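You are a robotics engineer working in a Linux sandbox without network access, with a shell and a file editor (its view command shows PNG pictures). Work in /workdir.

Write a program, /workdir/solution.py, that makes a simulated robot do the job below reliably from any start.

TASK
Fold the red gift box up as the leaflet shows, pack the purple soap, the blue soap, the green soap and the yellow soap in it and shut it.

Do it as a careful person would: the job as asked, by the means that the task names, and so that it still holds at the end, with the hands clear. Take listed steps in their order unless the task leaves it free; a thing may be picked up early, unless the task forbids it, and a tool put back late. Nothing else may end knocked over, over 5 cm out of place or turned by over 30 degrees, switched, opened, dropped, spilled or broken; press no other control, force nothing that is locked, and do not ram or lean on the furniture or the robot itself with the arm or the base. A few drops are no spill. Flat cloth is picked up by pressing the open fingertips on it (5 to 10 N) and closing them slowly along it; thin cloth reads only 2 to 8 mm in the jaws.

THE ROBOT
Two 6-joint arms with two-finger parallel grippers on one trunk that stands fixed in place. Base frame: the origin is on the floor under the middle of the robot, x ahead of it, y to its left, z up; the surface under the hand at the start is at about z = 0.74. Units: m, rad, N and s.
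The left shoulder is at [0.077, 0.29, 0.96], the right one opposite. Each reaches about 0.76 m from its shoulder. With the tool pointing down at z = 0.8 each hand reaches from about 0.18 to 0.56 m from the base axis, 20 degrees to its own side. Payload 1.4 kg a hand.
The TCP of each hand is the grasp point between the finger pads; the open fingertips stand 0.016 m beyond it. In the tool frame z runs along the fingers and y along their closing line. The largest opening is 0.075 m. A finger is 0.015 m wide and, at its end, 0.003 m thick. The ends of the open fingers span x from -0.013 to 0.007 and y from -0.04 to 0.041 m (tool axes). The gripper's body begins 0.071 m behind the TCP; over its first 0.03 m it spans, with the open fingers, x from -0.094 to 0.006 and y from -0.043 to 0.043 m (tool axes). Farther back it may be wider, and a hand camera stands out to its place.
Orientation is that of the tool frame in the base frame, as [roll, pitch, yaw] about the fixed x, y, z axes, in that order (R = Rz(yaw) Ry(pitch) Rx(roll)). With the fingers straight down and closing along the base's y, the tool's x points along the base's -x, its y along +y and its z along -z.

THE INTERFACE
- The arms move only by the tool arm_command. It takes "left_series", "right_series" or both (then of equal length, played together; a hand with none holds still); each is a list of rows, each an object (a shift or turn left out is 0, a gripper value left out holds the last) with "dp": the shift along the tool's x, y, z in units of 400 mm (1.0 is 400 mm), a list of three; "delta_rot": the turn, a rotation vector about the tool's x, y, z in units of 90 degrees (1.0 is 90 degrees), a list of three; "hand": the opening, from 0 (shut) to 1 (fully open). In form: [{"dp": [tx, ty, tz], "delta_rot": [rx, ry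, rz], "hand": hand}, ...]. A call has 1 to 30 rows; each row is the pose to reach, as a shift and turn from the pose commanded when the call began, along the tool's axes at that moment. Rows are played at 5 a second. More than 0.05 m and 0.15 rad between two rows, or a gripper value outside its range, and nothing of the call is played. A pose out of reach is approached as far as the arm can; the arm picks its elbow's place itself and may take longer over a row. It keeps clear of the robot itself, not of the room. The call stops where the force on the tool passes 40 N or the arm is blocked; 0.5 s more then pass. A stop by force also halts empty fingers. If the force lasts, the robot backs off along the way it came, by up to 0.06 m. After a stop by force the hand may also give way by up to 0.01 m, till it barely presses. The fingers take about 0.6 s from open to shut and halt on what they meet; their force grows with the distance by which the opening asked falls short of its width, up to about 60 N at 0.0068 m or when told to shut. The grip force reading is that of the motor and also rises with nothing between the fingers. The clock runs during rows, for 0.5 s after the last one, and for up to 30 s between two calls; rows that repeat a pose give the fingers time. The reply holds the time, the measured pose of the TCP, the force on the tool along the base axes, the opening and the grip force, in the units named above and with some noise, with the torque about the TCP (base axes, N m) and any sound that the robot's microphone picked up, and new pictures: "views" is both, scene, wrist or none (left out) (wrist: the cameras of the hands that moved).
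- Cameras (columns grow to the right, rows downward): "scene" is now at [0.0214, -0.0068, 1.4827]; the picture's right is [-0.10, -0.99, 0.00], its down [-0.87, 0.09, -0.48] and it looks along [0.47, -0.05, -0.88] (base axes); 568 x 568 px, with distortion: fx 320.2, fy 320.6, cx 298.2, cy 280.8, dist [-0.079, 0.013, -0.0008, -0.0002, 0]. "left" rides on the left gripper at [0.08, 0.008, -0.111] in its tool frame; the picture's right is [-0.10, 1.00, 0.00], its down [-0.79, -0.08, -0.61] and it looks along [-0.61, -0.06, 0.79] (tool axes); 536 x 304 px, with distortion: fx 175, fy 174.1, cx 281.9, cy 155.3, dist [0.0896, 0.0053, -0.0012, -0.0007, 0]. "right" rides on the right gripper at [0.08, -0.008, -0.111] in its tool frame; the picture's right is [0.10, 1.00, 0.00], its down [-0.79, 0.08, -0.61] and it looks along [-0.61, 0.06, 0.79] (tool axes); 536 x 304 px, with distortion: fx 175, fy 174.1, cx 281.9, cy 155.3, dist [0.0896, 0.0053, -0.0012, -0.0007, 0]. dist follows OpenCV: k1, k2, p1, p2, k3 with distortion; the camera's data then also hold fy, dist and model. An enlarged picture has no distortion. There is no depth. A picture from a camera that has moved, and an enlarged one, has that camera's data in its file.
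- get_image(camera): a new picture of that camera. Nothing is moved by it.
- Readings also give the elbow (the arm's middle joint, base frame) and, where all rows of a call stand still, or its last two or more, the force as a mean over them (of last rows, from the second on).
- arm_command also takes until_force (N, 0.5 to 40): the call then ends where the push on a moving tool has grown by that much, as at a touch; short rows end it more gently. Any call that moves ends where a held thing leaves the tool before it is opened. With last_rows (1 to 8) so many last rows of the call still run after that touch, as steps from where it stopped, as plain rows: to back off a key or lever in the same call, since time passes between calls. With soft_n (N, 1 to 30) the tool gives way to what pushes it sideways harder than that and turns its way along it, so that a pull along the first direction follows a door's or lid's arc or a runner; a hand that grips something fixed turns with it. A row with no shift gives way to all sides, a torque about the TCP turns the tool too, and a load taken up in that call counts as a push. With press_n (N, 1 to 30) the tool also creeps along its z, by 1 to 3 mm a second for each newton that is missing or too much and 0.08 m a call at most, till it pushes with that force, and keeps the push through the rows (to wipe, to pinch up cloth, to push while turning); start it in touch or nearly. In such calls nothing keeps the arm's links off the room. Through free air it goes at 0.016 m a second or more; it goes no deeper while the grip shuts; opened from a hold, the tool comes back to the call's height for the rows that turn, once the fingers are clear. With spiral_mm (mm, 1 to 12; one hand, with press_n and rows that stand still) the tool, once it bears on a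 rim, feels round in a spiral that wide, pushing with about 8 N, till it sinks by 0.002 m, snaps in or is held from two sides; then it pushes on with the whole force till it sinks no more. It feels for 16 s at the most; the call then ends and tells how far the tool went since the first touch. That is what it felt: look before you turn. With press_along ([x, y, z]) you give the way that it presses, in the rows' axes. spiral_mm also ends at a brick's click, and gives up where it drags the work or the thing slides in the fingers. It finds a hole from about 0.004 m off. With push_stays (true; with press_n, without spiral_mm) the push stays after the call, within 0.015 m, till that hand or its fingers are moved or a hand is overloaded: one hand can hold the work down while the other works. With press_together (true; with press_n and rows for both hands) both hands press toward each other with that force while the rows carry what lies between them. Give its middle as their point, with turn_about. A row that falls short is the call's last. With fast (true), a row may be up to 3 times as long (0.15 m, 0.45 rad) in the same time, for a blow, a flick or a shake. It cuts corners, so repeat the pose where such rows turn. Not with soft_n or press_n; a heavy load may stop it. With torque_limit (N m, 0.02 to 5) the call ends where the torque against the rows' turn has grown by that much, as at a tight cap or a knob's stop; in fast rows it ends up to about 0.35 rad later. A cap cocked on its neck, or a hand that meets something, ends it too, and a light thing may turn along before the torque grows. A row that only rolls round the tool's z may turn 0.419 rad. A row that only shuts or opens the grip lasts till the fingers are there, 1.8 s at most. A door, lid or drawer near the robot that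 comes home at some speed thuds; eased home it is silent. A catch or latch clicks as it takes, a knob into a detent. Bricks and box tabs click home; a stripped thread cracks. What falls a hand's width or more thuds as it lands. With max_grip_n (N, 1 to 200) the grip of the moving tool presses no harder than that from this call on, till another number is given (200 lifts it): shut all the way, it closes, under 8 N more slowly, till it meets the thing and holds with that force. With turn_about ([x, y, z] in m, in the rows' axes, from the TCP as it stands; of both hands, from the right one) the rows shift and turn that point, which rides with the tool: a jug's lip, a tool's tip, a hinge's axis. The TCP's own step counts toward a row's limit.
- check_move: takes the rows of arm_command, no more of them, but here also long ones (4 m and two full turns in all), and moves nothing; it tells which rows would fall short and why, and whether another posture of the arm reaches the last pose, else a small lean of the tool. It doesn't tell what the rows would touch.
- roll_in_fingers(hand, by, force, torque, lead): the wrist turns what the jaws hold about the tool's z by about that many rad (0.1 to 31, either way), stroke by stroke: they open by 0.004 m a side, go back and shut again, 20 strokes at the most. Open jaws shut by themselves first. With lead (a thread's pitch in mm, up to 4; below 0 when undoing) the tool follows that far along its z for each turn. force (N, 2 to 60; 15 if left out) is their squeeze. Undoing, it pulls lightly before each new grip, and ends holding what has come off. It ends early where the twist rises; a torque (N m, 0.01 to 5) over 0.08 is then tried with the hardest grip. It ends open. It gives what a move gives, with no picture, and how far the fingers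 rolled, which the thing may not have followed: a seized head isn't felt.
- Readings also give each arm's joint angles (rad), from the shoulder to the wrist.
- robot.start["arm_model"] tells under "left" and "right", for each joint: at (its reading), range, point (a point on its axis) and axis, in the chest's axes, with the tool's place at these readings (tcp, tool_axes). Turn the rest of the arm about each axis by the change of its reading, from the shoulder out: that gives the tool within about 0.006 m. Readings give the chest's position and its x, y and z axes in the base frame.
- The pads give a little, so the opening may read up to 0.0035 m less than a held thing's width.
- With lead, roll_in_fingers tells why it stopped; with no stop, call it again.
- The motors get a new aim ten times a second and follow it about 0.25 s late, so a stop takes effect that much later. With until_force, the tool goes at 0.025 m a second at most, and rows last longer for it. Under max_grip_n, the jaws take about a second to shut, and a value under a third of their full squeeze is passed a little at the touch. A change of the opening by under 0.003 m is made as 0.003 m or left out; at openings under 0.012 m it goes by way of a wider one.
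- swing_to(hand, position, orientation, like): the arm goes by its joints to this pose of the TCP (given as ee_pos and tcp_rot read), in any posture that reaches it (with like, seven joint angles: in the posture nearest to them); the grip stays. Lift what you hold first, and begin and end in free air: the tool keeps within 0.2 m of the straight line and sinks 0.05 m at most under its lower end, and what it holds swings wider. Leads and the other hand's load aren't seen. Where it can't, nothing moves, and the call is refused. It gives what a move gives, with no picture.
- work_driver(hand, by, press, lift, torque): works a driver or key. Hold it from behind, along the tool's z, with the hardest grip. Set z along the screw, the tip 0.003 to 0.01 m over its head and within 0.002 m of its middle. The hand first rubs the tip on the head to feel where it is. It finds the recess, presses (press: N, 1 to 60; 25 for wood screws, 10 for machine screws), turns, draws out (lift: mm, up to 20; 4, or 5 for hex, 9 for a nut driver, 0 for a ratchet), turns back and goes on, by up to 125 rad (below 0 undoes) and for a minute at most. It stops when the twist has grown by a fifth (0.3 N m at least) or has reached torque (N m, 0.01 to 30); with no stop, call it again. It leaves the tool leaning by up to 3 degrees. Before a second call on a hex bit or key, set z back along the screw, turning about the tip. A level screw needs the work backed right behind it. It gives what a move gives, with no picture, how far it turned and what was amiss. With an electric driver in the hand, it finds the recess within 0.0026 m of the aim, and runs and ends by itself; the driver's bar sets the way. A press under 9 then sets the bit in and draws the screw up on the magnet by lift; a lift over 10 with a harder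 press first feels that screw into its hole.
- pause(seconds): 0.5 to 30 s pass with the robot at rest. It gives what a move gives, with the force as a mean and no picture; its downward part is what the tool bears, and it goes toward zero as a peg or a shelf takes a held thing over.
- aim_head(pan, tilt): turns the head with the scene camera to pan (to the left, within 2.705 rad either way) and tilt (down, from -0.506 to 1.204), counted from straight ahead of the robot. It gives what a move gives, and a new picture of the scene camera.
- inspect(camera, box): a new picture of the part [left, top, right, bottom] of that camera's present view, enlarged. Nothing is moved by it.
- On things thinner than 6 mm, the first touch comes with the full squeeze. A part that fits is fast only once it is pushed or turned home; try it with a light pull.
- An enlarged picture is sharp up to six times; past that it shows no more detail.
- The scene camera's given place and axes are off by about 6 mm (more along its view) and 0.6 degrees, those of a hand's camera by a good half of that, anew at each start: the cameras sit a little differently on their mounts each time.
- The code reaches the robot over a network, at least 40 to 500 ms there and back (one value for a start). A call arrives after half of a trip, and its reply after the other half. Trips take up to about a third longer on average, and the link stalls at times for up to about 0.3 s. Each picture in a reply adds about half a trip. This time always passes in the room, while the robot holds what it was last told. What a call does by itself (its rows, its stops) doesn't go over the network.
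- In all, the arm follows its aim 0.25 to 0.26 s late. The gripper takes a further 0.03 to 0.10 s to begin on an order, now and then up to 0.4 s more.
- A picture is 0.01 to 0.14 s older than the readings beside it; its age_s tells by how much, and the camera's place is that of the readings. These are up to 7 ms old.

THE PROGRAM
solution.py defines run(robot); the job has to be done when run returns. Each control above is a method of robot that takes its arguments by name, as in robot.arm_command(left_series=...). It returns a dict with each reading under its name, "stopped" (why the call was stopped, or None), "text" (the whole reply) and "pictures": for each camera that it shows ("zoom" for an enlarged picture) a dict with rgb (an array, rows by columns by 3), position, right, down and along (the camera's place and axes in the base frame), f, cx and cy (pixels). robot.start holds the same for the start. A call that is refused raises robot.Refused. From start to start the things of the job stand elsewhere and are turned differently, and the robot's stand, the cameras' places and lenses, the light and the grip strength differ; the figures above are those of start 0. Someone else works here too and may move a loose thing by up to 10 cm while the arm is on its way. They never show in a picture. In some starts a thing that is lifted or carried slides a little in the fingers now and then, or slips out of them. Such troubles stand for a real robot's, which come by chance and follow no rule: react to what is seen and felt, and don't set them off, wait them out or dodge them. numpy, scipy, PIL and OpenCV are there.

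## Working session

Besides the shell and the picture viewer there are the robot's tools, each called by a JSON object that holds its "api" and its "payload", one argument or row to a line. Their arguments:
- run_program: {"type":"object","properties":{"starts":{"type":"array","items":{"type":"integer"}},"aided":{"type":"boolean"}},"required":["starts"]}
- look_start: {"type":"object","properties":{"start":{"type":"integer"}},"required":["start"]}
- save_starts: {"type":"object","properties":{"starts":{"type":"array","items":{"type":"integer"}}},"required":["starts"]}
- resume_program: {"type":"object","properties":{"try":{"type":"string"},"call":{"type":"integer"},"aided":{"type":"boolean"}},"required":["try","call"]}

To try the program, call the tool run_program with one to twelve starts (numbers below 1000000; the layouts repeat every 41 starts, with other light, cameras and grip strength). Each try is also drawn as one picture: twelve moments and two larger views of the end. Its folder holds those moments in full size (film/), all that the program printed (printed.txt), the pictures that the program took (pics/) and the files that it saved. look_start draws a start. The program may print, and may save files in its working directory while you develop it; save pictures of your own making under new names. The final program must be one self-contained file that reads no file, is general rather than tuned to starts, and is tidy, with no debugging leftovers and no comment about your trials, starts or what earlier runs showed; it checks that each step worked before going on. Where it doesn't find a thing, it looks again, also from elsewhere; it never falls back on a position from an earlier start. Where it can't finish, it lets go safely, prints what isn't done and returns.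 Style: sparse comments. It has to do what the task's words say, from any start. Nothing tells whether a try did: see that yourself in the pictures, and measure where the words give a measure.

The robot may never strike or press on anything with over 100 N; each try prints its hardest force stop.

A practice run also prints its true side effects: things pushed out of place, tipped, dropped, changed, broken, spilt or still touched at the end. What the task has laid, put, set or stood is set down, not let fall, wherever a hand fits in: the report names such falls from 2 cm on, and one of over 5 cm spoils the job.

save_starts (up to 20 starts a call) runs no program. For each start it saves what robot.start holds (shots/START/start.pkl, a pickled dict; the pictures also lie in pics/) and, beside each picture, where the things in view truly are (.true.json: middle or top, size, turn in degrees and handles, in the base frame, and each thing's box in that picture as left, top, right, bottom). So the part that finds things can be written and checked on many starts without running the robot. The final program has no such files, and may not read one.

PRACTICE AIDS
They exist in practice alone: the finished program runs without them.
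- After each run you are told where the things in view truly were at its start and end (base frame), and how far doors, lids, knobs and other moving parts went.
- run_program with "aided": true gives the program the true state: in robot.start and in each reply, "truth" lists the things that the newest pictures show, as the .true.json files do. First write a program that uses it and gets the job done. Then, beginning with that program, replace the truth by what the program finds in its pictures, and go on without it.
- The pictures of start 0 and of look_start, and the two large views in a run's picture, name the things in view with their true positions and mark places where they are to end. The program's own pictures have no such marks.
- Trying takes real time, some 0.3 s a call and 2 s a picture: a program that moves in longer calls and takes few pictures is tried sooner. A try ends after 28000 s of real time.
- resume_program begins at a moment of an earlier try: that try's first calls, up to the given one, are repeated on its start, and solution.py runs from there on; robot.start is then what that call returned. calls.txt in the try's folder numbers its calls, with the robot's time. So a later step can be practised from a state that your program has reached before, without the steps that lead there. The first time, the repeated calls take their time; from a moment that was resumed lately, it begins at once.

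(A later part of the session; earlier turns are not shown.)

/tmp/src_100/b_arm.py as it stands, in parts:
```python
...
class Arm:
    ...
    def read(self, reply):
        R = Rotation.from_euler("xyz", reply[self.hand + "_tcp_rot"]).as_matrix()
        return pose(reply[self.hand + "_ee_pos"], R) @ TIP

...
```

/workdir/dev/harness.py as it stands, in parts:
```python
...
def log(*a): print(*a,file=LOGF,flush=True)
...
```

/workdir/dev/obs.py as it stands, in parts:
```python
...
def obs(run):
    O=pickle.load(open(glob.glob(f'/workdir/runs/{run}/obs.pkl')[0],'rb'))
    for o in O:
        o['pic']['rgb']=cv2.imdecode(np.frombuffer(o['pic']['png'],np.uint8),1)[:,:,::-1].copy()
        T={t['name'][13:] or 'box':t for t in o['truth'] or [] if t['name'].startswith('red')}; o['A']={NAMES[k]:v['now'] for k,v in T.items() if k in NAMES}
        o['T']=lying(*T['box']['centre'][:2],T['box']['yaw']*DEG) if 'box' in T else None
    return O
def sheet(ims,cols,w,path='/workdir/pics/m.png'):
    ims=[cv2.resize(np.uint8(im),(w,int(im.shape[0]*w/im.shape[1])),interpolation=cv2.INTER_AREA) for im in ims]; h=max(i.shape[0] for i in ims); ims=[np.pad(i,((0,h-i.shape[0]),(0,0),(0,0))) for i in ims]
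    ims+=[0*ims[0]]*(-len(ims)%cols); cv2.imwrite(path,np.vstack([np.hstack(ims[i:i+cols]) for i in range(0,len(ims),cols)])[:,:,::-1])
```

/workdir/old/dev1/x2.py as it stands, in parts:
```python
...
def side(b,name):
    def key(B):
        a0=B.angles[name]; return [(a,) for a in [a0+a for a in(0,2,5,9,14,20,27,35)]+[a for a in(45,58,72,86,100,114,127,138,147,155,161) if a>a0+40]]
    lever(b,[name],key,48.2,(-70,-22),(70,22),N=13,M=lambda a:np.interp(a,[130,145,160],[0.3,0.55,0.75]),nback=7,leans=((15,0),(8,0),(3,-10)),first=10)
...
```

```bash
cd /workdir && cat src/e_camera.py; sed -n 1,140p src/f_see.py
```

```text
HUES = {"purple": -57, "blue": -140, "green": 128, "yellow": 78}


def camera_pose(picture):
    R = Rotation.from_matrix(np.c_[picture["right"], picture["down"], picture["along"]]).as_matrix()
    return pose(picture["position"], R)


def white_of(picture):
    """The colour in which a camera shows the walls and the floor, which are grey."""
    pixels = picture["rgb"][::4, ::4].reshape(-1, 3) + 4.0
    pixels = pixels[(pixels.sum(1) > np.percentile(pixels.sum(1), 50)) & (pixels.max(1) < 254)]
    tint = np.log(pixels / pixels[:, 1:2])
    tint = tint[np.abs(tint - np.median(tint, 0)).max(1) < 0.08]
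    return np.exp(np.median(tint, 0)) if len(tint) else np.ones(3)


def fill(canvas, polygons, value):
    cv2.fillPoly(canvas, np.int32(np.clip(polygons, -9000, 9000) * 16 + 0.5), value, shift=4)


def fill_hull(canvas, pixels, value):
    fill(canvas, cv2.convexHull(np.float32(pixels))[None, :, 0], value)


def block_points(T, half, count=2):
    return apply(T, every(*[np.linspace(-1, 1, count)] * 3).T * half)


class View:
    """A picture with the pose that its camera is believed to have, and what the robot leaves free of it."""

    def __init__(self, picture, T, white, balls=()):
        self.T = T
        self.f = np.array([picture["f"], picture.get("fy", picture["f"])])
        self.centre = np.array([picture["cx"], picture["cy"]])
        self.dist = np.zeros(5) if picture.get("dist") is None else np.array(picture["dist"], float)
        self.rgb = np.float32((cv2.GaussianBlur(np.float32(picture["rgb"]), (0, 0), 0.6) + 3) / white)
        self.size = np.array(self.rgb.shape[1::-1])
        black = cv2.morphologyEx(np.uint8((self.rgb.max(-1) < 70) & (np.abs(self.tints) < 0.35).all(-1)), cv2.MORPH_OPEN, np.ones((5, 5)))
        self.free = 1 - cv2.dilate(black, np.ones((5, 5)))
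        around = np.arange(12)[:, None] * np.pi / 6
        for *middle, radius in balls:
            ray, radius = middle - T[:3, 3], radius + 0.004
            if ray @ T[:3, 2] > 0.01 and ray @ ray > 1.5 * radius ** 2:
                x, y, _ = frame(ray, T[:3, 0]).T * radius / np.sqrt(1 - radius ** 2 / (ray @ ray))
                fill_hull(self.free, self.project(middle + x * np.cos(around) + y * np.sin(around)), 0)
        self.cover((shifted(PLATE[0], 0.028 * UP), PLATE[1] - [0.005, 0.005, 0.035]), *MOUNTS)

    def canvas(self):
        return np.zeros(self.size[::-1], np.uint8)

    def cover(self, *blocks):
        for block in blocks:
            P = block_points(*block, 9)
            P = P[(P - self.T[:3, 3]) @ self.T[:3, 2] > 0.02]
            if len(P):
                fill_hull(self.free, self.project(P), 0)
        return self

    def toward(self, point, box):
        """This view with the panels covered that stand before the point."""
        view = copy.copy(self)
        view.free = self.free.copy()
        return view.cover(*[(T, half) for T, half in box.blocks() if np.prod(apply(inv(T), [self.T[:3, 3], point])[:, 2]) < 0])

    def project(self, P, T=None):
        T = self.T if T is None else T
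        local = (np.asarray(P, float) - T[:3, 3]) @ T[:3, :3]
        x, y = np.moveaxis(local[..., :2] / np.maximum(local[..., 2:], 0.004), -1, 0)
        k1, k2, p1, p2, k3 = self.dist
        r2 = np.minimum(x * x + y * y, 4)
        s = 1 + r2 * (k1 + r2 * (k2 + r2 * k3))
        return np.stack([x * s + 2 * p1 * x * y + p2 * (r2 + 2 * x * x),
                         y * s + p1 * (r2 + 2 * y * y) + 2 * p2 * x * y], -1) * self.f + self.centre

    def on_plane(self, pixels, z):
        xy = (np.asarray(pixels, float).reshape(-1, 1, 2) - self.centre) / self.f
        xy = cv2.undistortPoints(xy, np.eye(3), self.dist)[:, 0]
        rays = np.c_[xy, np.ones(len(xy))] @ self.T[:3, :3].T
        return self.T[:3, 3] + rays * ((z - self.T[2, 3]) / np.minimum(rays[:, 2:], -1e-3))

    def at(self, image, P):
        """What an image of this view holds at a grid of points; 0 where they aren't seen."""
        return cv2.remap(np.float32(image * self.free), np.float32(self.project(P)), None, cv2.INTER_LINEAR)

    @cached_property
    def tints(self):
        return np.log(self.rgb[..., :2] / self.rgb[..., 1:])

    @cached_property
    def red(self):
        """How surely each pixel shows the card's red face. Thin lines, as of a cut edge, count double."""
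        pale = np.exp(-self.tints[..., 0])
        pale = 2 * pale - cv2.morphologyEx(pale, cv2.MORPH_OPEN, np.ones((7, 7)))
        return np.clip((0.74 - pale) / 0.28, 0, 1) * (self.tints[..., 1] > -0.45)

    def coloured(self, name):
        strengths = self.tints @ np.array([(np.cos(hue * DEG), np.sin(hue * DEG)) for hue in (HUES[name], 10, *HUES.values())]).T
        return (strengths[..., 0] >= np.maximum(0.5, strengths.max(-1))) & (self.rgb.max(-1) > 35)

    def inside(self, pixels):
        return ((pixels > 0) & (pixels < self.size - 1)).all(-1)

    def shape(self, P):
        canvas = self.canvas()
        fill_hull(canvas, self.project(P), 255)
        return canvas


def hidden(eye, P, balls):
    middles = balls[:, :3] - eye
    return (dot(middles, middles)[:, None] - (middles @ unit(P - eye).T) ** 2 < balls[:, 3:] ** 2).any(0)
def rim_pieces(step=0.012):
    """Short pieces of the panels' outlines: the panel, both ends in its axes, and whether the card is cut there."""
    pieces = []
    for i, name in enumerate(PANELS):
        creases = [JOINT[other] for other in CREASES if PANELS[other][0] == name] + [np.eye(4)] * (name != "base")
        for a, b in zip(OUTLINE[name], np.roll(OUTLINE[name], -1, 0)):
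            cut = all(np.abs(apply(inv(J), [a, b])[:, 0]).max() > 1e-4 for J in creases)
            P = np.linspace(a, b, int(np.linalg.norm(b - a) / step) + 2)
            pieces += [(i, ends, cut) for ends in zip(P, P[1:])]
    return (np.array(v) for v in zip(*pieces))


RIM_PANEL, RIM_ENDS, RIM_CUT = rim_pieces()
RIM_FACES = RIM_ENDS[:, [0, 1, 1, 0]] + HALF_CARD * np.outer([1, 1, -1, -1], UP)
RIM_OUT = np.cross(unit(RIM_ENDS[:, 1] - RIM_ENDS[:, 0]), UP)
SLOTS = MM * np.array([[(s * x, y, 1.5) for x, y in ((32, -81.5), (68, -81.5), (68, -77.5), (32, -77.5))] for s in (1, -1)])
MIDDLES, HALVES = (np.array(v) for v in zip(*[(T[:3, 3], half) for T, half in EXTENT.values()]))


def rim_faces(F):
    return RIM_FACES @ np.swapaxes(F[RIM_PANEL, :3, :3], 1, 2) + F[RIM_PANEL, None, :3, 3]


def rim_of(box):
    return rim_faces(np.array(list(box.frames.values()))).mean(1)


def drawn(view, box, T=None):
    """Where a camera should see red: on the card's faces, but not on its cut edges."""
    T = view.T if T is None else T
    F, eye = np.array(list(box.frames.values())), T[:3, 3]
    faces = np.r_[rim_faces(F), apply(box.T, SLOTS)]
    pixels, canvas = view.project(faces, T), view.canvas()
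    eyes = ((eye - F[:, :3, 3])[:, None] @ F[:, :3, :3])[:, 0]
    facing = dot(eyes[RIM_PANEL] - RIM_ENDS[:, 0], RIM_OUT) > 0
    for i, above in enumerate(eyes[:, 2] > 0):
        fill(canvas, pixels[None, :-2][:, RIM_PANEL == i, 0 if above else 3], 255)
    fill(canvas, pixels[:-2][facing & ~RIM_CUT], 255)
    bare = np.r_[facing & RIM_CUT, True, True]
    spots = (faces[bare].mean(1) - F[:, None, :3, 3]) @ F[:, :3, :3]
    rays = eyes[:, None] - spots
    share = -spots[..., 2:] / (rays[..., 2:] + 1e-9)
    covers = (share[..., 0] > 1e-4) & (np.abs(spots + share * rays - MIDDLES[:, None]) < HALVES[:, None]).all(-1)
    fill(canvas, pixels[bare][~covers.any(0)], 70)
    return canvas


def coarse(image, scale):
    small = cv2.resize(image, None, fx=1 / scale, fy=1 / scale, interpolation=cv2.INTER_AREA)
    return cv2.GaussianBlur(np.float32(small), (5, 5), 0.8).ravel()


class Match:
    """Compares drawings with what some views show."""

    def __init__(self, views, shown):
        self.views = views
        self.shown = [np.uint8(255 * image * view.free) for view, image in zip(views, shown)]

    def look(self, drawings, scale):
        return np.concatenate([coarse(image * view.free, scale) for view, image in zip(self.views, drawings)]) / 255

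    def costs(self, candidates, scale):
        shown = self.look(self.shown, scale)
        return np.array([((self.look(drawings, scale) - shown) ** 2).sum() * scale ** 2 for drawings in candidates])

    def drawings(self, box):
        return [drawn(view, box) for view in self.views]

    def best(self, boxes):
        return boxes[np.argmin(self.costs(map(self.drawings, boxes), 4))]

    def fit(self, draw, spread, step, scales, x=None):
        """The numbers for which the drawings match best. A step is what moves them by about a pixel."""
        x = np.zeros(len(spread)) if x is None else x
        for scale in scales:
            shown, drawings = self.look(self.shown, scale), draw(x)
            J = [self.look(draw(x + d), scale) - self.look(draw(x - d), scale) for d in np.diag(step) * scale / 2]
            fatter = self.look([cv2.morphologyEx(d, cv2.MORPH_GRADIENT, np.ones((3, 3))) for d in drawings], scale)
            J = np.r_[J * (spread / step / scale)[:, None], fatter[None] / 3]
            solve = np.linalg.solve(J @ J.T + np.eye(len(J)) / scale, np.c_[J, np.eye(len(J)) / scale])
            for _ in range(2):
                x = x - (solve @ np.r_[self.look(drawings, scale) - shown, x / spread, 0])[:-1] * spread
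                drawings = draw(x)
        return x

    def misfit(self, drawings):
        """The share of the drawings' outlines along which the views show something else."""
        wrong = length = 0
        for view, shown, image in zip(self.views, self.shown, drawings):
            inside = np.uint8(image > 127)
            line = cv2.morphologyEx(inside, cv2.MORPH_GRADIENT, np.ones((2, 2))) * cv2.erode(view.free, np.ones((7, 7))) > 0
            unlike = cv2.morphologyEx(inside ^ np.uint8(shown > 127), cv2.MORPH_OPEN, np.ones((3, 3)))
            wrong, length = wrong + cv2.dilate(unlike, np.ones((5, 5)))[line].sum(), length + line.sum()
        return (wrong + 30) / (length + 30)


def red_in(*views):
    return Match(views, [view.red for view in views])


def slid(T, x):
    return nudged(T, np.r_[x[:2], 0, 0, 0, x[2]])


def fit_box(match, box, loose, scales):
    """Refines the base's pose and the angles, each as freely as loose says."""
    def changed(x):
        angles = {name: max(box.angles[name] + turn, -60 * ("ear" in name)) for name, turn in zip(loose, x[3:])}
        return box.but(angles, slid(box.T, x))

    spread = np.r_[0.03, 0.03, 0.2, list(loose.values())]
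    step = np.r_[MM, MM, 0.005, [{"back": 0.4, "lid": 0.5, "front": 0.8}.get(name, 1.5) for name in loose]]
    return changed(match.fit(lambda x: match.drawings(changed(x)), spread, step, scales))


def edges_seen(view, box, T):
    """Points on the flat blank's outline, the way across it in the picture, and where the red ends along that."""
    faces = rim_faces(np.array(list(box.frames.values())))[RIM_CUT]
    P = np.concatenate([faces[:, 0] + share * (faces[:, 1] - faces[:, 0]) for share in (0.25, 0.5, 0.75)])
    pixels = view.project(P, T)
    along = unit(view.project(P + 0.05 * np.tile(faces[:, 1] - faces[:, 0], (3, 1)), T) - pixels + 1e-9)
    across = along[:, ::-1] * [-1, 1]
    lines = np.float32(pixels[:, None] + across[:, None] * np.arange(-4.5, 4.6, 0.5)[:, None])
    red, free = (cv2.remap(np.float32(image), lines, None, cv2.INTER_LINEAR) for image in (view.red, view.free))
    good = (free.min(1) > 0.9) & (red[:, :3].min(1) > 0.7) & (red[:, -3:].max(1) < 0.3)
    return P[good], across[good], (dot(pixels, across) + (red > 0.5).sum(1) / 4 + red.sum(1) / 4 - 4.75)[good]


def fit_camera(view, box, shift, swing, scales):
    """The camera's true pose, found from the flat blank in its picture, and how uncertain its place is."""
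    middle = view.T[:3, 3] + 0.8 * (view.T[2, 3] - TABLE) * view.T[:3, 2]
    spread = np.repeat([shift, swing], 3)

    def moved(x):
        return shifted(nudged(view.T, x), (turn(x[3:]) - np.eye(3)) @ (view.T[:3, 3] - middle))

    def misfit(x):
        return np.r_[(dot(view.project(P, moved(x)), across) - ends) / 0.3, x / spread]
```

```bash
cd /workdir && sed -n 140,160p src/f_see.py; export OMP_NUM_THREADS=1 OPENBLAS_NUM_THREADS=1 && cat > dev/t71.py <<'E'
exec(open('dev/obs.py').read())
O=obs('100_start145')
C=[o for o in O if o['tag']=='cal' and o['camera']!='scene']
print(len(C),[o['camera'][0] for o in C])
sheet([o['pic']['rgb'] for o in C[:10]+C[11:21]],4,400)
E
python dev/t71.py
```

```text
    x = red_in(view).fit(lambda x: [drawn(view, box, moved(x))], spread, np.repeat([MM, 0.008], 3), scales)
    for _ in range(4):
        P, across, ends = edges_seen(view, box, moved(x))
        fit = least_squares(misfit, x, loss="cauchy", x_scale=spread)
        x = fit.x
    inliers = np.abs(fit.fun) < 2
    J = approx_fprime(x, misfit, 1e-6)[inliers | (np.arange(len(inliers)) >= len(P))]
    return moved(x), np.sqrt(np.trace(np.linalg.inv(J.T @ J)[:3, :3])) / inliers.mean() ** 4


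GRID = 0.005
PLAN = np.stack(np.meshgrid(np.arange(-0.3, 1.1, GRID), np.arange(-1, 1, GRID), [TABLE], indexing="ij"), -1)[:, :, 0]


def search_box(view, box, turns):
    """Where on the table the box, turned by one of these angles, covers most red."""
    shown, best = view.at(2 * view.red - 1, PLAN), (-np.inf, None)
    patch = np.stack(np.meshgrid(*[np.arange(-72, 73) * GRID] * 2, [-HALF_CARD], indexing="ij"), -1)[:, :, 0] + box.T[:3, 3]
    for angle in turns:
        turned = box.but(T=slid(box.T, [0, 0, angle]))
44 ['l', 'l', 'l', 'l', 'l', 'l', 'l', 'l', 'l', 'l', 'l', 'r', 'r', 'r', 'r', 'r', 'r', 'r', 'r', 'r', 'r', 'r', 'r', 'r', 'r', 'r', 'r', 'r', 'r', 'r', 'r', 'r', 'r', 'r', 'r', 'r', 'r', 'r', 'r', 'r', 'r', 'r', 'r', 'r']
```

View /workdir/pics/m.png

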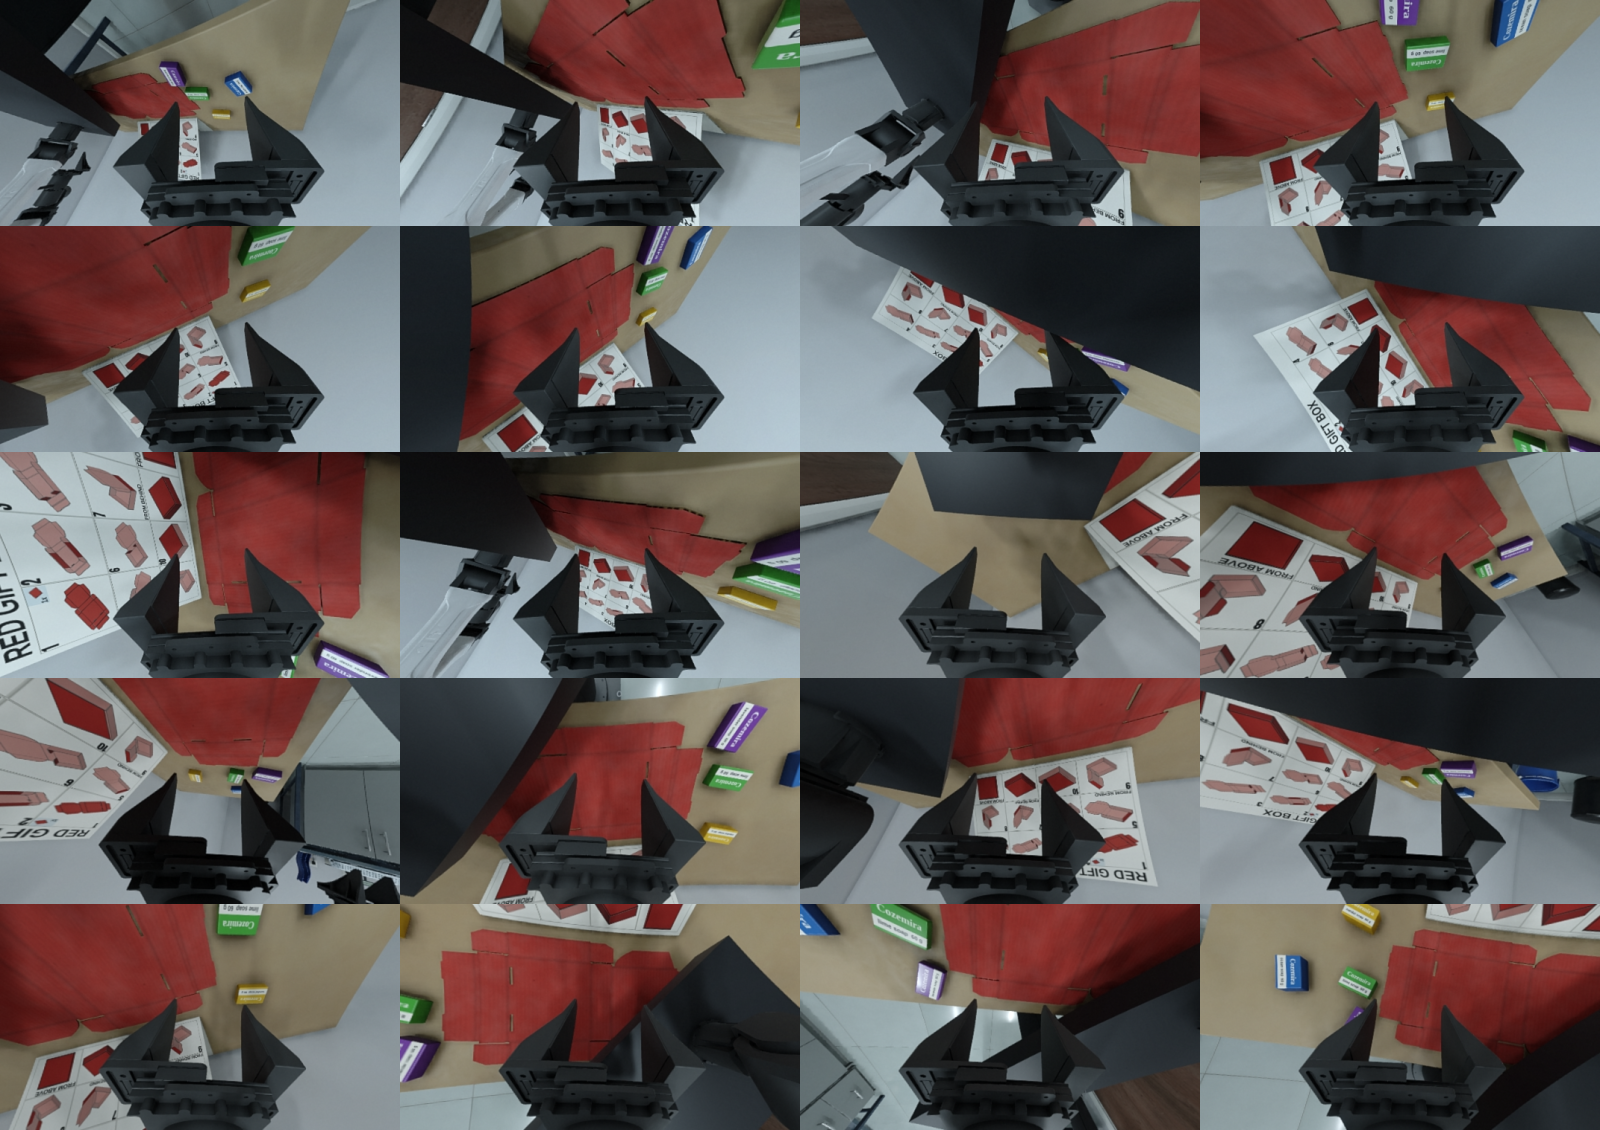

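```bash
cd /workdir && cat src/d_room.py; sed -n 1,58p src/b_arm.py
```

```text
SOAP = MM * np.array([68, 44, 21])
TOP = pose([0, 0, TABLE - 0.1]), np.array([2, 2, 0.1])
PLATE = pose([0.054, 0, 0.815]), np.array([0.114, 0.41, 0.042])
MOUNTS = [(pose([0.06, y, 0.9]), np.array([0.05, 0.05, 0.06])) for y in (-0.3, 0.3)]
ROBOT_BLOCKS = [PLATE, (pose([0, 0, 0.8]), np.array([0.045, 0.045, 0.75]))] + MOUNTS


def distances(P, blocks):
    """Signed distance of each point to the nearest block."""
    points = P.reshape(-1, 3).T
    near = np.ones(points.shape[1])
    for T, half in blocks:
        x, y, z = np.abs(T[:3, :3].T @ points - (T[:3, 3] @ T[:3, :3])[:, None]) - half[:, None]
        outside = np.sqrt(np.maximum(x, 0) ** 2 + np.maximum(y, 0) ** 2 + np.maximum(z, 0) ** 2)
        near = np.minimum(near, outside + np.minimum(np.maximum(np.maximum(x, y), z), 0))
    return near.reshape(P.shape[:-1])


def apart(P, radii, Q, others):
    d = dot(P, P)[..., None] + dot(Q, Q)[..., None, :] - 2 * P @ np.swapaxes(Q, -1, -2)
    return (np.sqrt(np.maximum(d, 0)) - radii[:, None] - others).min((-1, -2))


def off_things(P, blocks, touching):
    """Room between a hand or arm and these blocks. With touching, the fingertips may meet them."""
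    spare = distances(P, blocks) - RADII[:P.shape[-2]]
    spare[..., N_FINGERS:] -= 0.006
    if touching:
        spare[..., ENDS] = 1
    return spare.min(-1)


def off_itself(P):
    body = (distances(P[..., :-4, :], ROBOT_BLOCKS) - RADII[:-4] - 0.006).min(-1)
    return np.minimum(body, apart(P[..., :N_HAND, :], RADII[:N_HAND], P[..., -7:, :], RADII[-7:]) - 0.005)


def off_arm(P, other):
    return apart(P, RADII, other, RADII) - 0.008


class Room:
    """What the arms have to keep clear of. The edge's x axis points onto the table."""

    def __init__(self):
        self.edge, self.deep, self.ends = None, None, None
        self.fixtures, self.leaflet = [], []
        self.soaps = {}

    def depth(self, P):
        """How far these points are from falling off the table."""
        x, y, _ = np.moveaxis(apply(inv(self.edge), P), -1, 0)
        return np.minimum.reduce([x, self.deep - x, y - self.ends[0], self.ends[1] - y])

    def soap_blocks(self, without=()):
        return [(T, SOAP / 2) for name, T in self.soaps.items() if name not in without]

    def off_fixtures(self, P):
        return (distances(P, self.fixtures) - RADII - 0.015).min(-1)

    def clearance(self, P, box=None, others=(), without=(), touching=False):
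        things = [TOP] + (box.blocks(without) if box else []) + self.soap_blocks(without)
        return np.minimum.reduce([off_things(P, things, touching), self.off_fixtures(P), off_itself(P)]
                                 + [off_arm(P, other) for other in others])


def find_way(start, goal, spare, margin, rng):
    """A list of postures from start to goal between which nothing is in the way, or None."""
    ends, weights = np.array([start, goal]), np.array([1, 1, 0.7, 0.6, 0.5, 0.3])
    tight = spare(ends) - 0.001

    def free(a, b):
        q = np.linspace(a, b, int(np.abs((b - a) * weights).max() / 0.02) + 2)
        needed = (tight + 3 * margin * np.abs((q[:, None] - ends) * weights).max(-1)).min(1)
        return (spare(q) > np.minimum(margin, needed)).all()

    low = np.maximum(np.minimum(start, goal) - 0.7, LOW + 0.1)
    high = np.minimum(np.maximum(start, goal) + 0.7, HIGH - 0.1)
    low[2], low[4], high[4] = max(low[2], 0.6), max(low[4], 0.35), min(high[4], 2.8)
    if free(start, goal):
        return [start, goal]
    trees = [[[start]], [[goal]]]
    for attempt in range(500):
        mine, theirs = trees[attempt % 2], trees[1 - attempt % 2]
        aim = rng.uniform(low, high)
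        way = min(mine, key=lambda w: np.linalg.norm(w[-1] - aim))
        aim = way[-1] + (aim - way[-1]) * min(1, rng.uniform(0.2, 0.8) / np.linalg.norm(aim - way[-1]))
        if not free(way[-1], aim):
            continue
        mine.append(way + [aim])
        back = min(theirs, key=lambda w: np.linalg.norm(w[-1] - aim))
        if free(aim, back[-1]):
            way = (way + [aim] + back[::-1])[::-1 if attempt % 2 else 1]
            short = way[:1]
            while len(way) > 1:
                way = way[next(i for i in range(len(way) - 1, 0, -1) if i == 1 or free(way[0], way[i])):]
                short.append(way[0])
            return short
    return None


def poses_along(arm, way, step):
    path = []
    for a, b in zip(way, way[1:]):
        poses = arm.at(np.linspace(a, b, 80))
        last = poses[0]
        for this, following in zip(poses, poses[1:]):
            d = gap(last, following)
            if np.linalg.norm(d[:3]) > step or np.linalg.norm(d[3:]) > 0.14:
                path.append(this)
                last = this
        path.append(poses[-1])
    return path
# A hand's pose is that of the point between its fingertips.
SIDE = {"left": 1.0, "right": -1.0}
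OTHER = {"left": "right", "right": "left"}
TIP = pose([-0.003, 0, 0.016])
WRIST = np.array([-0.0408, 0, -0.1824])
LOW = np.array([-2.583, -1.536, 0.035, -1.536, 0.035, -2.059])
HIGH = np.array([3.019, 2.059, 3.054, 1.536, 3.107, 2.059])
UPPER, FORE, NECK, KINK, JAWS = 0.264, 0.2522, 0.074, 0.2402, 0.075
UNSEEN_GIVE = np.array([0.3, 0.3, 0.3, 0.14, 0.12, 0.1])
STIFFNESS = np.array([280, 320, 260, 13.5, 13, 10]) / (1 + UNSEEN_GIVE)

# Spheres (x, y, z, radius) that fill a finger and the rest of the hand.
FINGER = MM * np.array([
    [5, 1.5, -2, 2], [-5, 1.5, -2, 2], [5, 3, -15, 3], [-6, 3, -15, 3], [-18, 3, -15, 3], [3, 6, -30, 6],
    [-14, 5, -30, 5], [-31, 5, -30, 5], [0, 11, -48, 9], [-25, 10, -48, 9], [-48, 8, -48, 8],
    [-2, 16, -66, 11], [-30, 16, -66, 11], [-58, 14, -66, 11], [-80, 12, -75, 11]])
PALM = MM * np.array([[x, y, -100, 18] for x in (-6, -41, -76) for y in (-28, 0, 28)]
                     + [[-41, 0, -135, 36], [83, 0, -127, 17], [55, 0, -135, 8], [28, 0, -140, 8]])
LINK_RADII = MM * np.array([40, 36, 30, 36, 46, 38, 38, 40, 42, 48, 44, 44, 44, 60])
N_FINGERS = 2 * len(FINGER)
N_HAND = N_FINGERS + len(PALM)
RADII = np.r_[FINGER[:, 3], FINGER[:, 3], PALM[:, 3], LINK_RADII]
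ENDS = np.flatnonzero(np.tile(FINGER[:, 2] > -0.02, 2))


def links(hand, q):
    """The hand's pose and the places of shoulder, elbow, fourth joint and wrist."""
    s = SIDE[hand]
    q = np.asarray(q, float)
    a, b, c, d, e, f = (q[..., i, None] for i in range(6))
    out = np.cos(a) * EX - s * np.sin(a) * EY
    across = np.cross(UP, out)

    def bent(angle):
        return out * np.sin(angle) + UP * np.cos(angle)

    shoulder = [0.06, 0.3 * s, 0.96] + 0.02 * out
    elbow = shoulder + UPPER * bent(b)
    fourth = elbow + FORE * bent(b + c - KINK)
    u = bent(b + c + d)
    wrist = fourth + NECK * u
    z = u * np.sin(e) - s * across * np.cos(e)
    x = np.cross(across, u)
    x = x * np.cos(f) - s * np.cross(z, x) * np.sin(f)
    R = np.stack([x, np.cross(z, x), z], -1)
    return pose(wrist - R @ WRIST, R), shoulder, elbow, fourth, wrist


def joints(hand, T):
    s = SIDE[hand]
    R = T[..., :3, :3]
    d = T[..., :3, 3] + R @ WRIST - [0.06, 0.3 * s, 0.96]
    out = unit(d * [1, 1, 0])
    across, x, z = np.cross(UP, out), R[..., 0], R[..., 2]
    pitch = np.arctan2(dot(z, out), z[..., 2]) % (2 * np.pi)
    u = out * np.sin(pitch)[..., None] + UP * np.cos(pitch)[..., None]
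    x0 = np.cross(across, u)
    e = d - NECK * u - 0.02 * out
```

```bash
cd /workdir && grep -h "^cal" runs/100_*/log.txt | cut -c1-220; cat dev/prise_stats.py | head -40
```

```text
cal left 9 [-0.9  1.1 -1.2  1.5  0.3  2.6] [ 2.4 -2.5 -2.6] [-22.7  -1.9   1.7] res 5.1 3.1 2.5 3.4 2.0 1.2 0.7 0.8 1.8 mf 0.5 0.8 1.0 1.3 0.8 1.5 0.7 2.1 0.4 0.6
cal right 8 [-0.1 -0.   0.6 -3.  -1.4  1.5] [ 0.6 -0.1 -2.4] [-27.3  -7.5   1.1] res 3.7 3.2 1.5 2.1 1.7 6.8 1.4 2.7 mf 0.5 0.6 0.4 0.8 0.8 26.0 7.9 1.5 0.7 0.3
cal left 8 [ 0.   0.4 -0.9 -3.1  1.5  0.8] [-0.6  0.1 -2. ] [-12.5  -7.1   1.2] res 1.4 0.5 3.1 1.5 3.2 1.8 2.8 1.9 mf 0.6 0.5 0.7 1.2 0.7 0.6 1.0 3.4 2.8 0.7
cal right 10 [ 0.  -0.4  0.3 -1.2 -0.3  0.6] [ 1.2  1.3 -4.4] [ 2.2 -9.6  0.6] res 4.5 2.1 2.5 2.3 1.1 4.0 1.8 1.3 0.9 1.1 mf 0.3 0.8 0.6 0.7 0.3 0.9 0.4 0.7 0.3 1.0
cal left 5 [-0.1 -0.3  0.2  0.9  0.1 -0.9] [ 1.8 -1.9 -1.3] [12.8 -5.8 -0.2] res 2.7 3.4 0.4 1.7 0.9 mf 0.2 0.9 0.9 3.5 1.4 16.5 4.2 9.0 1.3 4.2
cal left 9 [-0.   0.1 -0.3  1.7  0.6  0.3] [ 3.   2.3 -2.5] [ 3.4  9.4 -2.7] res 1.4 3.0 3.0 2.7 3.9 2.7 5.8 2.3 1.0 mf 0.5 1.0 0.6 0.4 1.0 0.7 4.2 0.8 1.3 1.2
cal right 10 [ 0.6  0.2 -0.1  2.8  3.3 -1.5] [-0.7 -1.5  2.3] [ 6.3 12.7 -0.7] res 2.6 2.9 1.4 2.1 2.0 0.6 2.1 1.9 4.0 1.6 mf 1.2 0.9 1.3 0.4 0.3 0.4 0.4 0.8 1.7 0.6
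cal left 7 [ 2.   0.9 -0.2  2.6  3.   0.8] [-4.7 -2.8 -0.8] [29.2  5.7 -0.2] res 2.6 2.9 2.2 1.4 3.9 1.8 1.0 mf 1.6 2.4 1.8 0.8 0.5 0.8 3.1 1.7 6.3 1.0
cal right 9 [-1.5 -0.2  0.3 -0.4 -2.2 -1.7] [ 4.2 -1.5  0.7] [5.2 1.5 2.8] res 2.8 2.0 1.9 0.8 2.8 3.8 3.8 2.3 1.8 mf 0.6 1.0 1.7 0.3 0.4 1.4 0.8 2.2 0.7 0.6
cal left 10 [-0.3  0.4 -0.1  1.8  3.2 -2.2] [-0.3 -7.1 -1.1] [  5.  -16.    1.5] res 1.3 0.8 1.2 2.4 2.1 1.5 1.8 3.5 3.2 4.5 mf 0.7 0.3 0.8 0.4 0.5 0.5 0.8 1.0 0.4 0.8
cal right 9 [-0.2 -0.1 -0.2 -1.8 -0.4  0.4] [ 4.8 -3.2  2.1] [-8.5 -9.1 -1.7] res 1.3 2.2 2.4 2.0 2.3 5.2 2.4 3.9 4.1 mf 0.4 0.3 1.2 0.7 0.7 0.7 1.4 2.2 0.5 0.5
cal left 7 [ 0.1  0.5 -0.6 -0.4  2.4 -1.8] [ 0.3  2.4 -0.6] [-8.3 -5.7  0.9] res 3.8 1.1 0.8 0.5 0.3 5.4 1.2 mf 0.7 8.1 7.7 0.4 1.1 0.6 1.0 1.2 2.4 0.7
cal right 8 [ 0.4 -0.   0.4 -0.6  1.4  0.5] [ 1.5 -0.7 -4.3] [-1.8 -1.   1.8] res 1.0 3.0 5.9 1.3 5.7 4.1 4.9 1.7 mf 0.7 0.7 0.5 2.2 0.4 1.2 0.7 0.8 2.1 0.7
cal left 9 [ 0.4  0.2 -0.9  0.7  2.  -0.8] [ 2.9 -1.1  3.1] [-2.7 -3.6 -1.3] res 3.3 2.0 2.3 5.2 1.4 1.7 1.6 0.9 1.6 mf 0.8 0.5 8.5 0.7 1.9 0.5 0.3 0.8 0.4 1.1
cal right 10 [-0.8 -0.   0.5 -3.4 -0.6  1.4] [-0.9  4.2 -1. ] [-12.6  -0.2   3.4] res 3.8 1.0 2.4 1.9 1.0 2.1 1.3 4.7 1.2 2.3 mf 0.7 0.8 1.4 0.6 1.0 0.4 0.4 2.0 0.3 0.6
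cal left 7 [-0.1  0.2 -0.4 -2.4  0.2  2.7] [-2.3 -5.2 -0.7] [-24.8   0.8  -0.3] res 1.7 1.6 2.6 1.8 3.2 4.9 0.6 mf 0.4 0.3 0.8 0.8 0.5 6.4 0.6 1.4 4.4 5.3
cal right 9 [ 0.1 -0.1  0.1  1.2  0.  -1.3] [0.7 3.4 0.4] [-8.1 -3.4 -0.2] res 4.9 0.7 2.4 0.6 2.6 1.5 0.3 2.7 2.8 mf 0.8 0.6 0.8 0.8 0.4 0.9 0.8 0.9 5.0 1.4
cal left 9 [-0.1  0.7 -0.2  2.9  1.  -0.1] [ 1.7 -0.6  0.6] [-4.7 -1.7  0.2] res 3.3 1.9 2.4 2.0 1.9 2.3 2.1 4.1 4.6 mf 0.8 0.3 0.3 1.1 1.3 1.8 0.8 1.5 2.2 1.1
cal right 9 [-0.4  0.1 -0.  -0.  -0.6 -1. ] [ 3.9 -1.3 -4.2] [-12.4  -1.2   1.2] res 1.7 2.2 0.8 3.5 1.1 2.7 2.4 3.0 2.1 mf 0.7 1.0 4.7 0.4 0.4 0.5 1.5 0.4 1.6 0.3
cal left 9 [-0.   0.1  0.1 -1.8  0.4 -1.4] [-1.1 -3.4  0.2] [-5.2  1.4 -1. ] res 2.0 0.9 3.9 2.0 1.5 1.0 0.5 3.5 1.8 mf 0.6 0.6 0.7 1.1 1.2 1.2 0.5 1.0 0.6 2.1
cal right 9 [-1.1  0.1  0.5 -0.6 -2.1  1.2] [ 4.2 -0.8  1.5] [0.5 3.1 3.8] res 3.5 2.8 1.3 1.4 1.6 1.3 1.7 1.3 1.2 mf 0.6 0.4 0.4 0.4 0.7 0.9 5.1 0.5 0.4 1.2
cal left 9 [-0.4  0.   0.4 -3.2  1.  -3.3] [ 1.  -0.6  4.5] [-11.7  -3.    4. ] res 1.8 2.4 2.6 2.0 2.6 3.3 2.6 0.7 2.8 mf 0.7 1.6 1.0 0.8 0.8 0.3 1.4 0.4 0.4 3.5
cal right 9 [ 0.5 -0.4  0.5  1.9  0.8  3.8] [ 1.2  3.3 -1. ] [12.9 -2.8  0.5] res 1.5 2.4 1.3 3.0 1.4 2.3 2.0 1.0 4.5 mf 0.6 0.4 0.8 0.6 2.3 0.4 0.6 1.1 0.6 1.0
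import re,sys,glob
for f in sorted(sum([glob.glob(f'/workdir/runs/{r}*/log.txt') for r in sys.argv[1:]],[])):
    L=open(f).read().split('\n'); pos=''
    for i,l in enumerate(L):
        m=re.match(r'  box \d+ (\S+)',l)
        if m: pos=m[1]
        m=re.match(r'  job (side.|wing.|flap) (\w+) z \[(.*?)\] x \[(.*?)\].* from ([0-5])$',l)
        if not m: continue
        seg=[]
        for x in L[i+1:]:
            if x.startswith('  box'): break
            seg.append(re.sub(' +',' ',x))
        g=lambda row:[x for x in seg if re.match(r' \d+ %d '%row,x)]
        def ef(x): return re.search(r'e\[(.*?)\]',x)[1].replace(' ',',')+' F'+re.search(r'F\[(.*?)\]',x)[1].replace(' ',',')
        r24=g(24); t=[re.search(r'true (\S+)',x) for x in g(31)]; t=[x[1] for x in t if x]
        print(f.split('start')[1][:3],m[1][0]+m[1][-1],m[2][0],pos.ljust(11),'z'+','.join('%.1f'%float(v) for v in m[3].split()[:2]),'x'+'%.0f'%float(m[4].split()[m[1]!='flap']),
              'n%d'%len(g(4)),*(['6:'+re.search(r'e\[(.*?)\]',g(6)[0])[1].split()[2],'t'+re.search(r' t(-?\d+)',g(6)[0])[1],'14:'+ef(g(14)[0]),re.search(r'w\d+ g\d+',r24[0])[0]] if r24 else []),'=>',*t)
```

```bash
cd /workdir && python dev/prise_stats.py 100_start149 100_start153 100_start154; grep -n "job wing-" runs/100_start154/log.txt | head -3; awk '/job wing-/{c++} c>=1 && c<=3' runs/100_start154/log.txt | cut -c1-170 | head -30
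```

```text
149 s- l 143,159,-11 z0.0,0.6 x-1 n1 6:3 t-0 14:-1,0,-2 F-3,0,24 w65 g15 => 26
149 s+ l 95,-109,-45 z-0.0,0.3 x1 n1 6:0 t-0 14:-1,-2,1 F9,-2,26 w65 g14 => 26
149 w+ l 173,21,-1   z-0.0,0.5 x-1 n4 6:8 t-11 14:-4,0,-3 F5,-2,26 w48 g6 => 0
149 w+ l 173,21,-1   z-0.0,0.5 x-1 n4 =>
149 w+ l 172,20,-1   z-0.0,0.5 x-1 n4 =>
149 w+ l 173,20,-0   z-0.0,0.5 x-1 n4 =>
149 w+ l 173,20,-0   z-0.0,0.3 x-1 n4 =>
149 w+ l 173,20,-0   z-0.0,0.5 x-1 n4 6:8 t-15 14:-3,2,-4 F4,-1,26 w48 g10 => 0
149 w+ l 173,20,-0   z-0.0,0.3 x-1 n3 6:6 t-5 14:-5,0,0 F5,0,25 w47 g6 => 0
149 w+ r 176,21,-1   z-0.0,-0.2 x-1 n2 =>
149 w+ r 177,19,-1   z-0.0,-0.3 x1 n0 =>
153 s+ l 144,271,7   z-0.0,0.3 x1 n1 =>
153 s+ l 144,270,7   z-0.0,0.5 x1 n1 =>
153 s+ l 144,271,7   z-0.0,0.5 x-1 n1 6:-2 t-1 14:9,-5,5 F14,-2,32 w66 g15 => 0
153 s+ l 144,271,7   z-0.1,0.0 x1 n1 6:-3 t-1 14:8,-3,6 F10,-4,32 w59 g15 => 24
153 s- r 146,272,7   z0.1,0.0 x1 n1 6:2 t-2 14:3,-1,0 F-10,-3,25 w67 g15 => 26
153 w+ l 170,363,-10 z-0.0,0.5 x1 n1 6:-6 t-2 14:8,-1,6 F19,-8,30 w58 g16 => 0
153 w+ l 170,363,-10 z-0.0,0.3 x1 n1 6:-2 t-2 14:0,-2,1 F4,-4,28 w54 g14 => 1
153 w+ l 171,363,-10 z-0.0,0.3 x1 n1 6:-2 t-2 14:0,-3,0 F7,-2,27 w53 g15 => 37
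153 w- r 100,409,22  z0.1,0.0 x1 n1 6:2 t-4 14:2,-1,0 F-9,-2,27 w58 g14 => 26
153 fp r 84,406,15   z0.2,-0.0 x1 n2 6:0 t1 14:-2,3,0 F2,10,22 w56 g15 => 24
154 s+ l 152,163,-21 z-0.1,0.0 x-1 n1 6:1 t-1 14:-1,1,1 F2,1,23 w63 g15 => 26
154 s- r 153,163,-21 z0.0,-0.3 x1 n1 6:1 t-0 14:0,4,-2 F-9,-1,25 w65 g15 => 27
154 w+ l 95,385,11   z-0.0,0.2 x1 n3 6:2 t-4 14:0,-4,0 F4,-1,24 w47 g6 => 0
154 w+ l 97,385,11   z-0.0,0.3 x-1 n4 6:6 t-9 14:-2,0,-1 F4,0,28 w48 g2 => 0
154 w+ l 97,385,11   z-0.0,0.2 x1 n3 6:2 t-5 14:0,-4,-1 F7,-2,22 w47 g7 => 0
154 w+ l 97,385,11   z-0.0,0.5 x1 n2 6:1 t-5 14:0,-3,-2 F5,-2,23 w53 g15 => 24
154 w- r 101,384,11  z0.1,0.0 x1 n2 =>
154 w- r 103,384,12  z0.1,0.0 x1 n1 =>
154 w- r 104,384,12  z0.1,0.0 x1 n1 =>
154 w- r 104,384,12  z0.0,-0.2 x1 n2 =>
154 w- r 107,384,13  z0.1,0.0 x1 n1 =>
154 w- r 109,384,13  z0.0,-0.2 x1 n1 =>
154 w- r 110,383,14  z0.0,0.2 x1 n2 6:1 t-1 14:1,-1,-1 F-7,-1,24 w58 g15 => 28
154 fp r 110,383,14  z0.2,-0.0 x1 n1 6:0 t-2 14:-1,2,1 F-3,6,25 w57 g14 => 26
309:  job wing- right z [ 0.05  0.   -1.  ] x [0. 1. 0.] p [-98. 230.] | pin [ 34. 233.] [-0.42 -0.29 -0.86] from 0
316:  job wing- right z [ 0.05  0.   -1.  ] x [0. 1. 0.] p [-98. 252.] | pin [ 37. 271.] [-0.33 -0.04 -0.94] from 0
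322:  job wing- right z [ 0.05  0.   -1.  ] x [0. 1. 0.] p [-98. 230.] | pin [ 22. 247.] [-0.43  0.04 -0.9 ] from 0
  job wing- right z [ 0.05  0.   -1.  ] x [0. 1. 0.] p [-98. 230.] | pin [ 34. 233.] [-0.42 -0.29 -0.86] from 0
     459 4  0  w58 g0 e[-4 -1 2] L[0 0 0] x[0 0 0] F[-1 -2 0] t-0 | e[-10 5 3] F[3 1 10] t-9
     460 4  0  w58 g0 e[-1 1 -3] L[0 0 0] x[0 0 0] F[-3 -3 0] t-2 | e[-10 5 3] F[3 0 11] t-9
     461 6 table 0  w58 g0 e[1 1 1] L[0 0 -4] x[0 0 0] F[1 3 4] t0 | e[-10 5 3] F[2 -1 11] t-9
  box 467 103,384,12 moved [-2. -0.] 0.4 err [ 1. -3.] -0.4 [0.03]  front 89/89 rim 84/86 inner 92/93 side+ 89/89 fe+ 90/90 be+ 91 wing+ 89/88 side- 89 fe- 90 be- 90
  soap yellow 171,595,-100 moved 0 err [ 0. -7.  0.] 2 []
CK 468 before wing- t=1390 clock=880
  job wing- right z [ 0.05  0.   -1.  ] x [0. 1. 0.] p [-98. 252.] | pin [ 37. 271.] [-0.33 -0.04 -0.94] from 0
     472 4  0  w58 g0 e[-3 1 1] L[0 0 0] x[0 0 0] F[-1 0 2] t-2 | e[-10 5 4] F[0 3 13] t-9
     473 6 table 0  w58 g0 e[-2 0 1] L[0 0 -4] x[0 0 0] F[1 2 6] t-2 | e[-10 5 4] F[4 0 11] t-8
  box 479 104,384,12 moved [-1.  0.] 0.3 err [ 1. -2.] -1.1 [0.03]  front 89/89 rim 84/86 inner 92/93 side+ 89/89 fe+ 90/90 be+ 91 wing+ 89/88 side- 89 fe- 90 be- 90
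  soap yellow 171,595,-100 moved 0 err [ 0. -7.  0.] 2 []
CK 480 before wing- t=1420 clock=906
  job wing- right z [ 0.05  0.   -1.  ] x [0. 1. 0.] p [-98. 230.] | pin [ 22. 247.] [-0.43  0.04 -0.9 ] from 0
     484 4  0  w58 g0 e[-3 1 1] L[0 0 0] x[0 0 0] F[-2 -2 0] t-2 | e[-10 6 4] F[1 3 14] t-9
     485 6 table 0  w58 g0 e[-2 0 1] L[0 0 -4] x[0 0 0] F[-1 0 7] t-2 | e[-10 6 4] F[3 3 12] t-8
  box 491 104,384,12 moved [-1.  0.] 0.3 err [ 1. -3.] -0.7 [0.02]  front 89/89 rim 84/86 inner 92/93 side+ 89/89 fe+ 90/90 be+ 91 wing+ 89/88 side- 89 fe- 90 be- 90
  soap yellow 171,595,-100 moved 0 err [-0. -7.  0.] 1 []
CK 492 before wing- t=1448 clock=931
```

```bash
cd /workdir && cat > dev/prise2.py <<'E'
import re,sys,glob,numpy as np,collections
D=collections.defaultdict(list)
for f in sorted(sum([glob.glob(f'/workdir/runs/{r}*/log.txt') for r in sys.argv[1:]],[])):
    L=open(f).read().split('\n')
    for i,l in enumerate(L):
        m=re.match(r'  job (side.|wing.|flap) (\w+) z \[(.*?)\] x \[(.*?)\].* from ([0-5])$',l)
        if not m: continue
        seg=[]
        for x in L[i+1:]:
            if x.startswith('  box'): break
            seg.append(re.sub(' +',' ',x))
        g=lambda row:[x for x in seg if re.match(r' \d+ %d '%row,x)]
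        z=np.array(m[3].split(),float); x=np.array(m[4].split(),float)
        t=[re.search(r'true (\d+)',s) for s in g(31)]; t=[int(s[1]) for s in t if s]
        e6=[int(re.search(r'e\[(.*?)\]',s)[1].split()[2]) for s in g(6)[:1]]
        D[(m[1][0],int(round(np.degrees(np.arcsin(np.clip(x[2],-1,1)))/10)*10))].append((e6[0] if e6 else None,t[0] if t else None,m[2][0]))
for k in sorted(D):
    v=D[k]; e=[a for a,_,_ in v if a is not None]; t=[b for _,b,_ in v if b is not None]
    print(k,len(v),'e6 %.1f+-%.1f'%(np.mean(e),np.std(e)) if e else '','ok %d/%d'%(sum(b>15 for b in t),len(t)))
E
python dev/prise2.py 08 09 100; ls runs | cut -c1-3 | uniq -c | tail -22 | tr '\n' ' '
```

```text
('f', -30) 3 e6 4.3+-1.2 ok 3/3
('f', 0) 5 e6 -0.2+-1.9 ok 5/5
('f', 10) 18 e6 0.0+-1.5 ok 18/18
('f', 20) 4 e6 1.2+-0.8 ok 4/4
('s', -40) 5 e6 2.6+-1.4 ok 5/5
('s', -30) 2 e6 -1.0+-1.0 ok 1/2
('s', -20) 5 e6 2.4+-2.2 ok 4/5
('s', -10) 9 e6 1.2+-1.9 ok 9/9
('s', 0) 22 e6 0.5+-1.9 ok 21/21
('s', 10) 27 e6 -0.2+-2.0 ok 25/26
('s', 20) 10 e6 -3.6+-2.5 ok 9/9
('s', 30) 16 e6 -2.3+-2.8 ok 12/15
('w', -40) 1 e6 3.0+-0.0 ok 1/1
('w', -30) 6 e6 6.3+-2.4 ok 1/3
('w', -20) 10 e6 3.6+-2.2 ok 4/7
('w', -10) 8 e6 1.0+-1.1 ok 6/6
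('w', 0) 21 e6 0.9+-1.8 ok 16/17
('w', 10) 19 e6 0.4+-1.5 ok 12/18
('w', 20) 13 e6 -1.9+-2.1 ok 5/13
('w', 30) 19 e6 -1.1+-1.9 ok 10/19
      1 079       1 080       1 081       6 082       1 083       1 084       1 085       1 086       1 087       8 088       1 089       1 090       1 091       1 092      10 093       5 094       1 095       1 096       1 097       1 098      10 099      12 100 
```

```bash
cd /workdir && python dev/prise_stats.py 088 093 094 099 100 | grep " w[+-] " | grep "6:" | sed 's/  */ /g'
```

```text
Traceback (most recent call last):
  File "/workdir/dev/prise_stats.py", line 17, in <module>
    'n%d'%len(g(4)),*(['6:'+re.search(r'e\[(.*?)\]',g(6)[0])[1].split()[2],'t'+re.search(r' t(-?\d+)',g(6)[0])[1],'14:'+ef(g(14)[0]),re.search(r'w\d+ g\d+',r24[0])[0]] if r24 else []),'=>',*t)
                                                                                                                                     ~~~~~~~~~~~~~~~~~~~~~~~~~~~~~~^^^
TypeError: 'NoneType' object is not subscriptable
```

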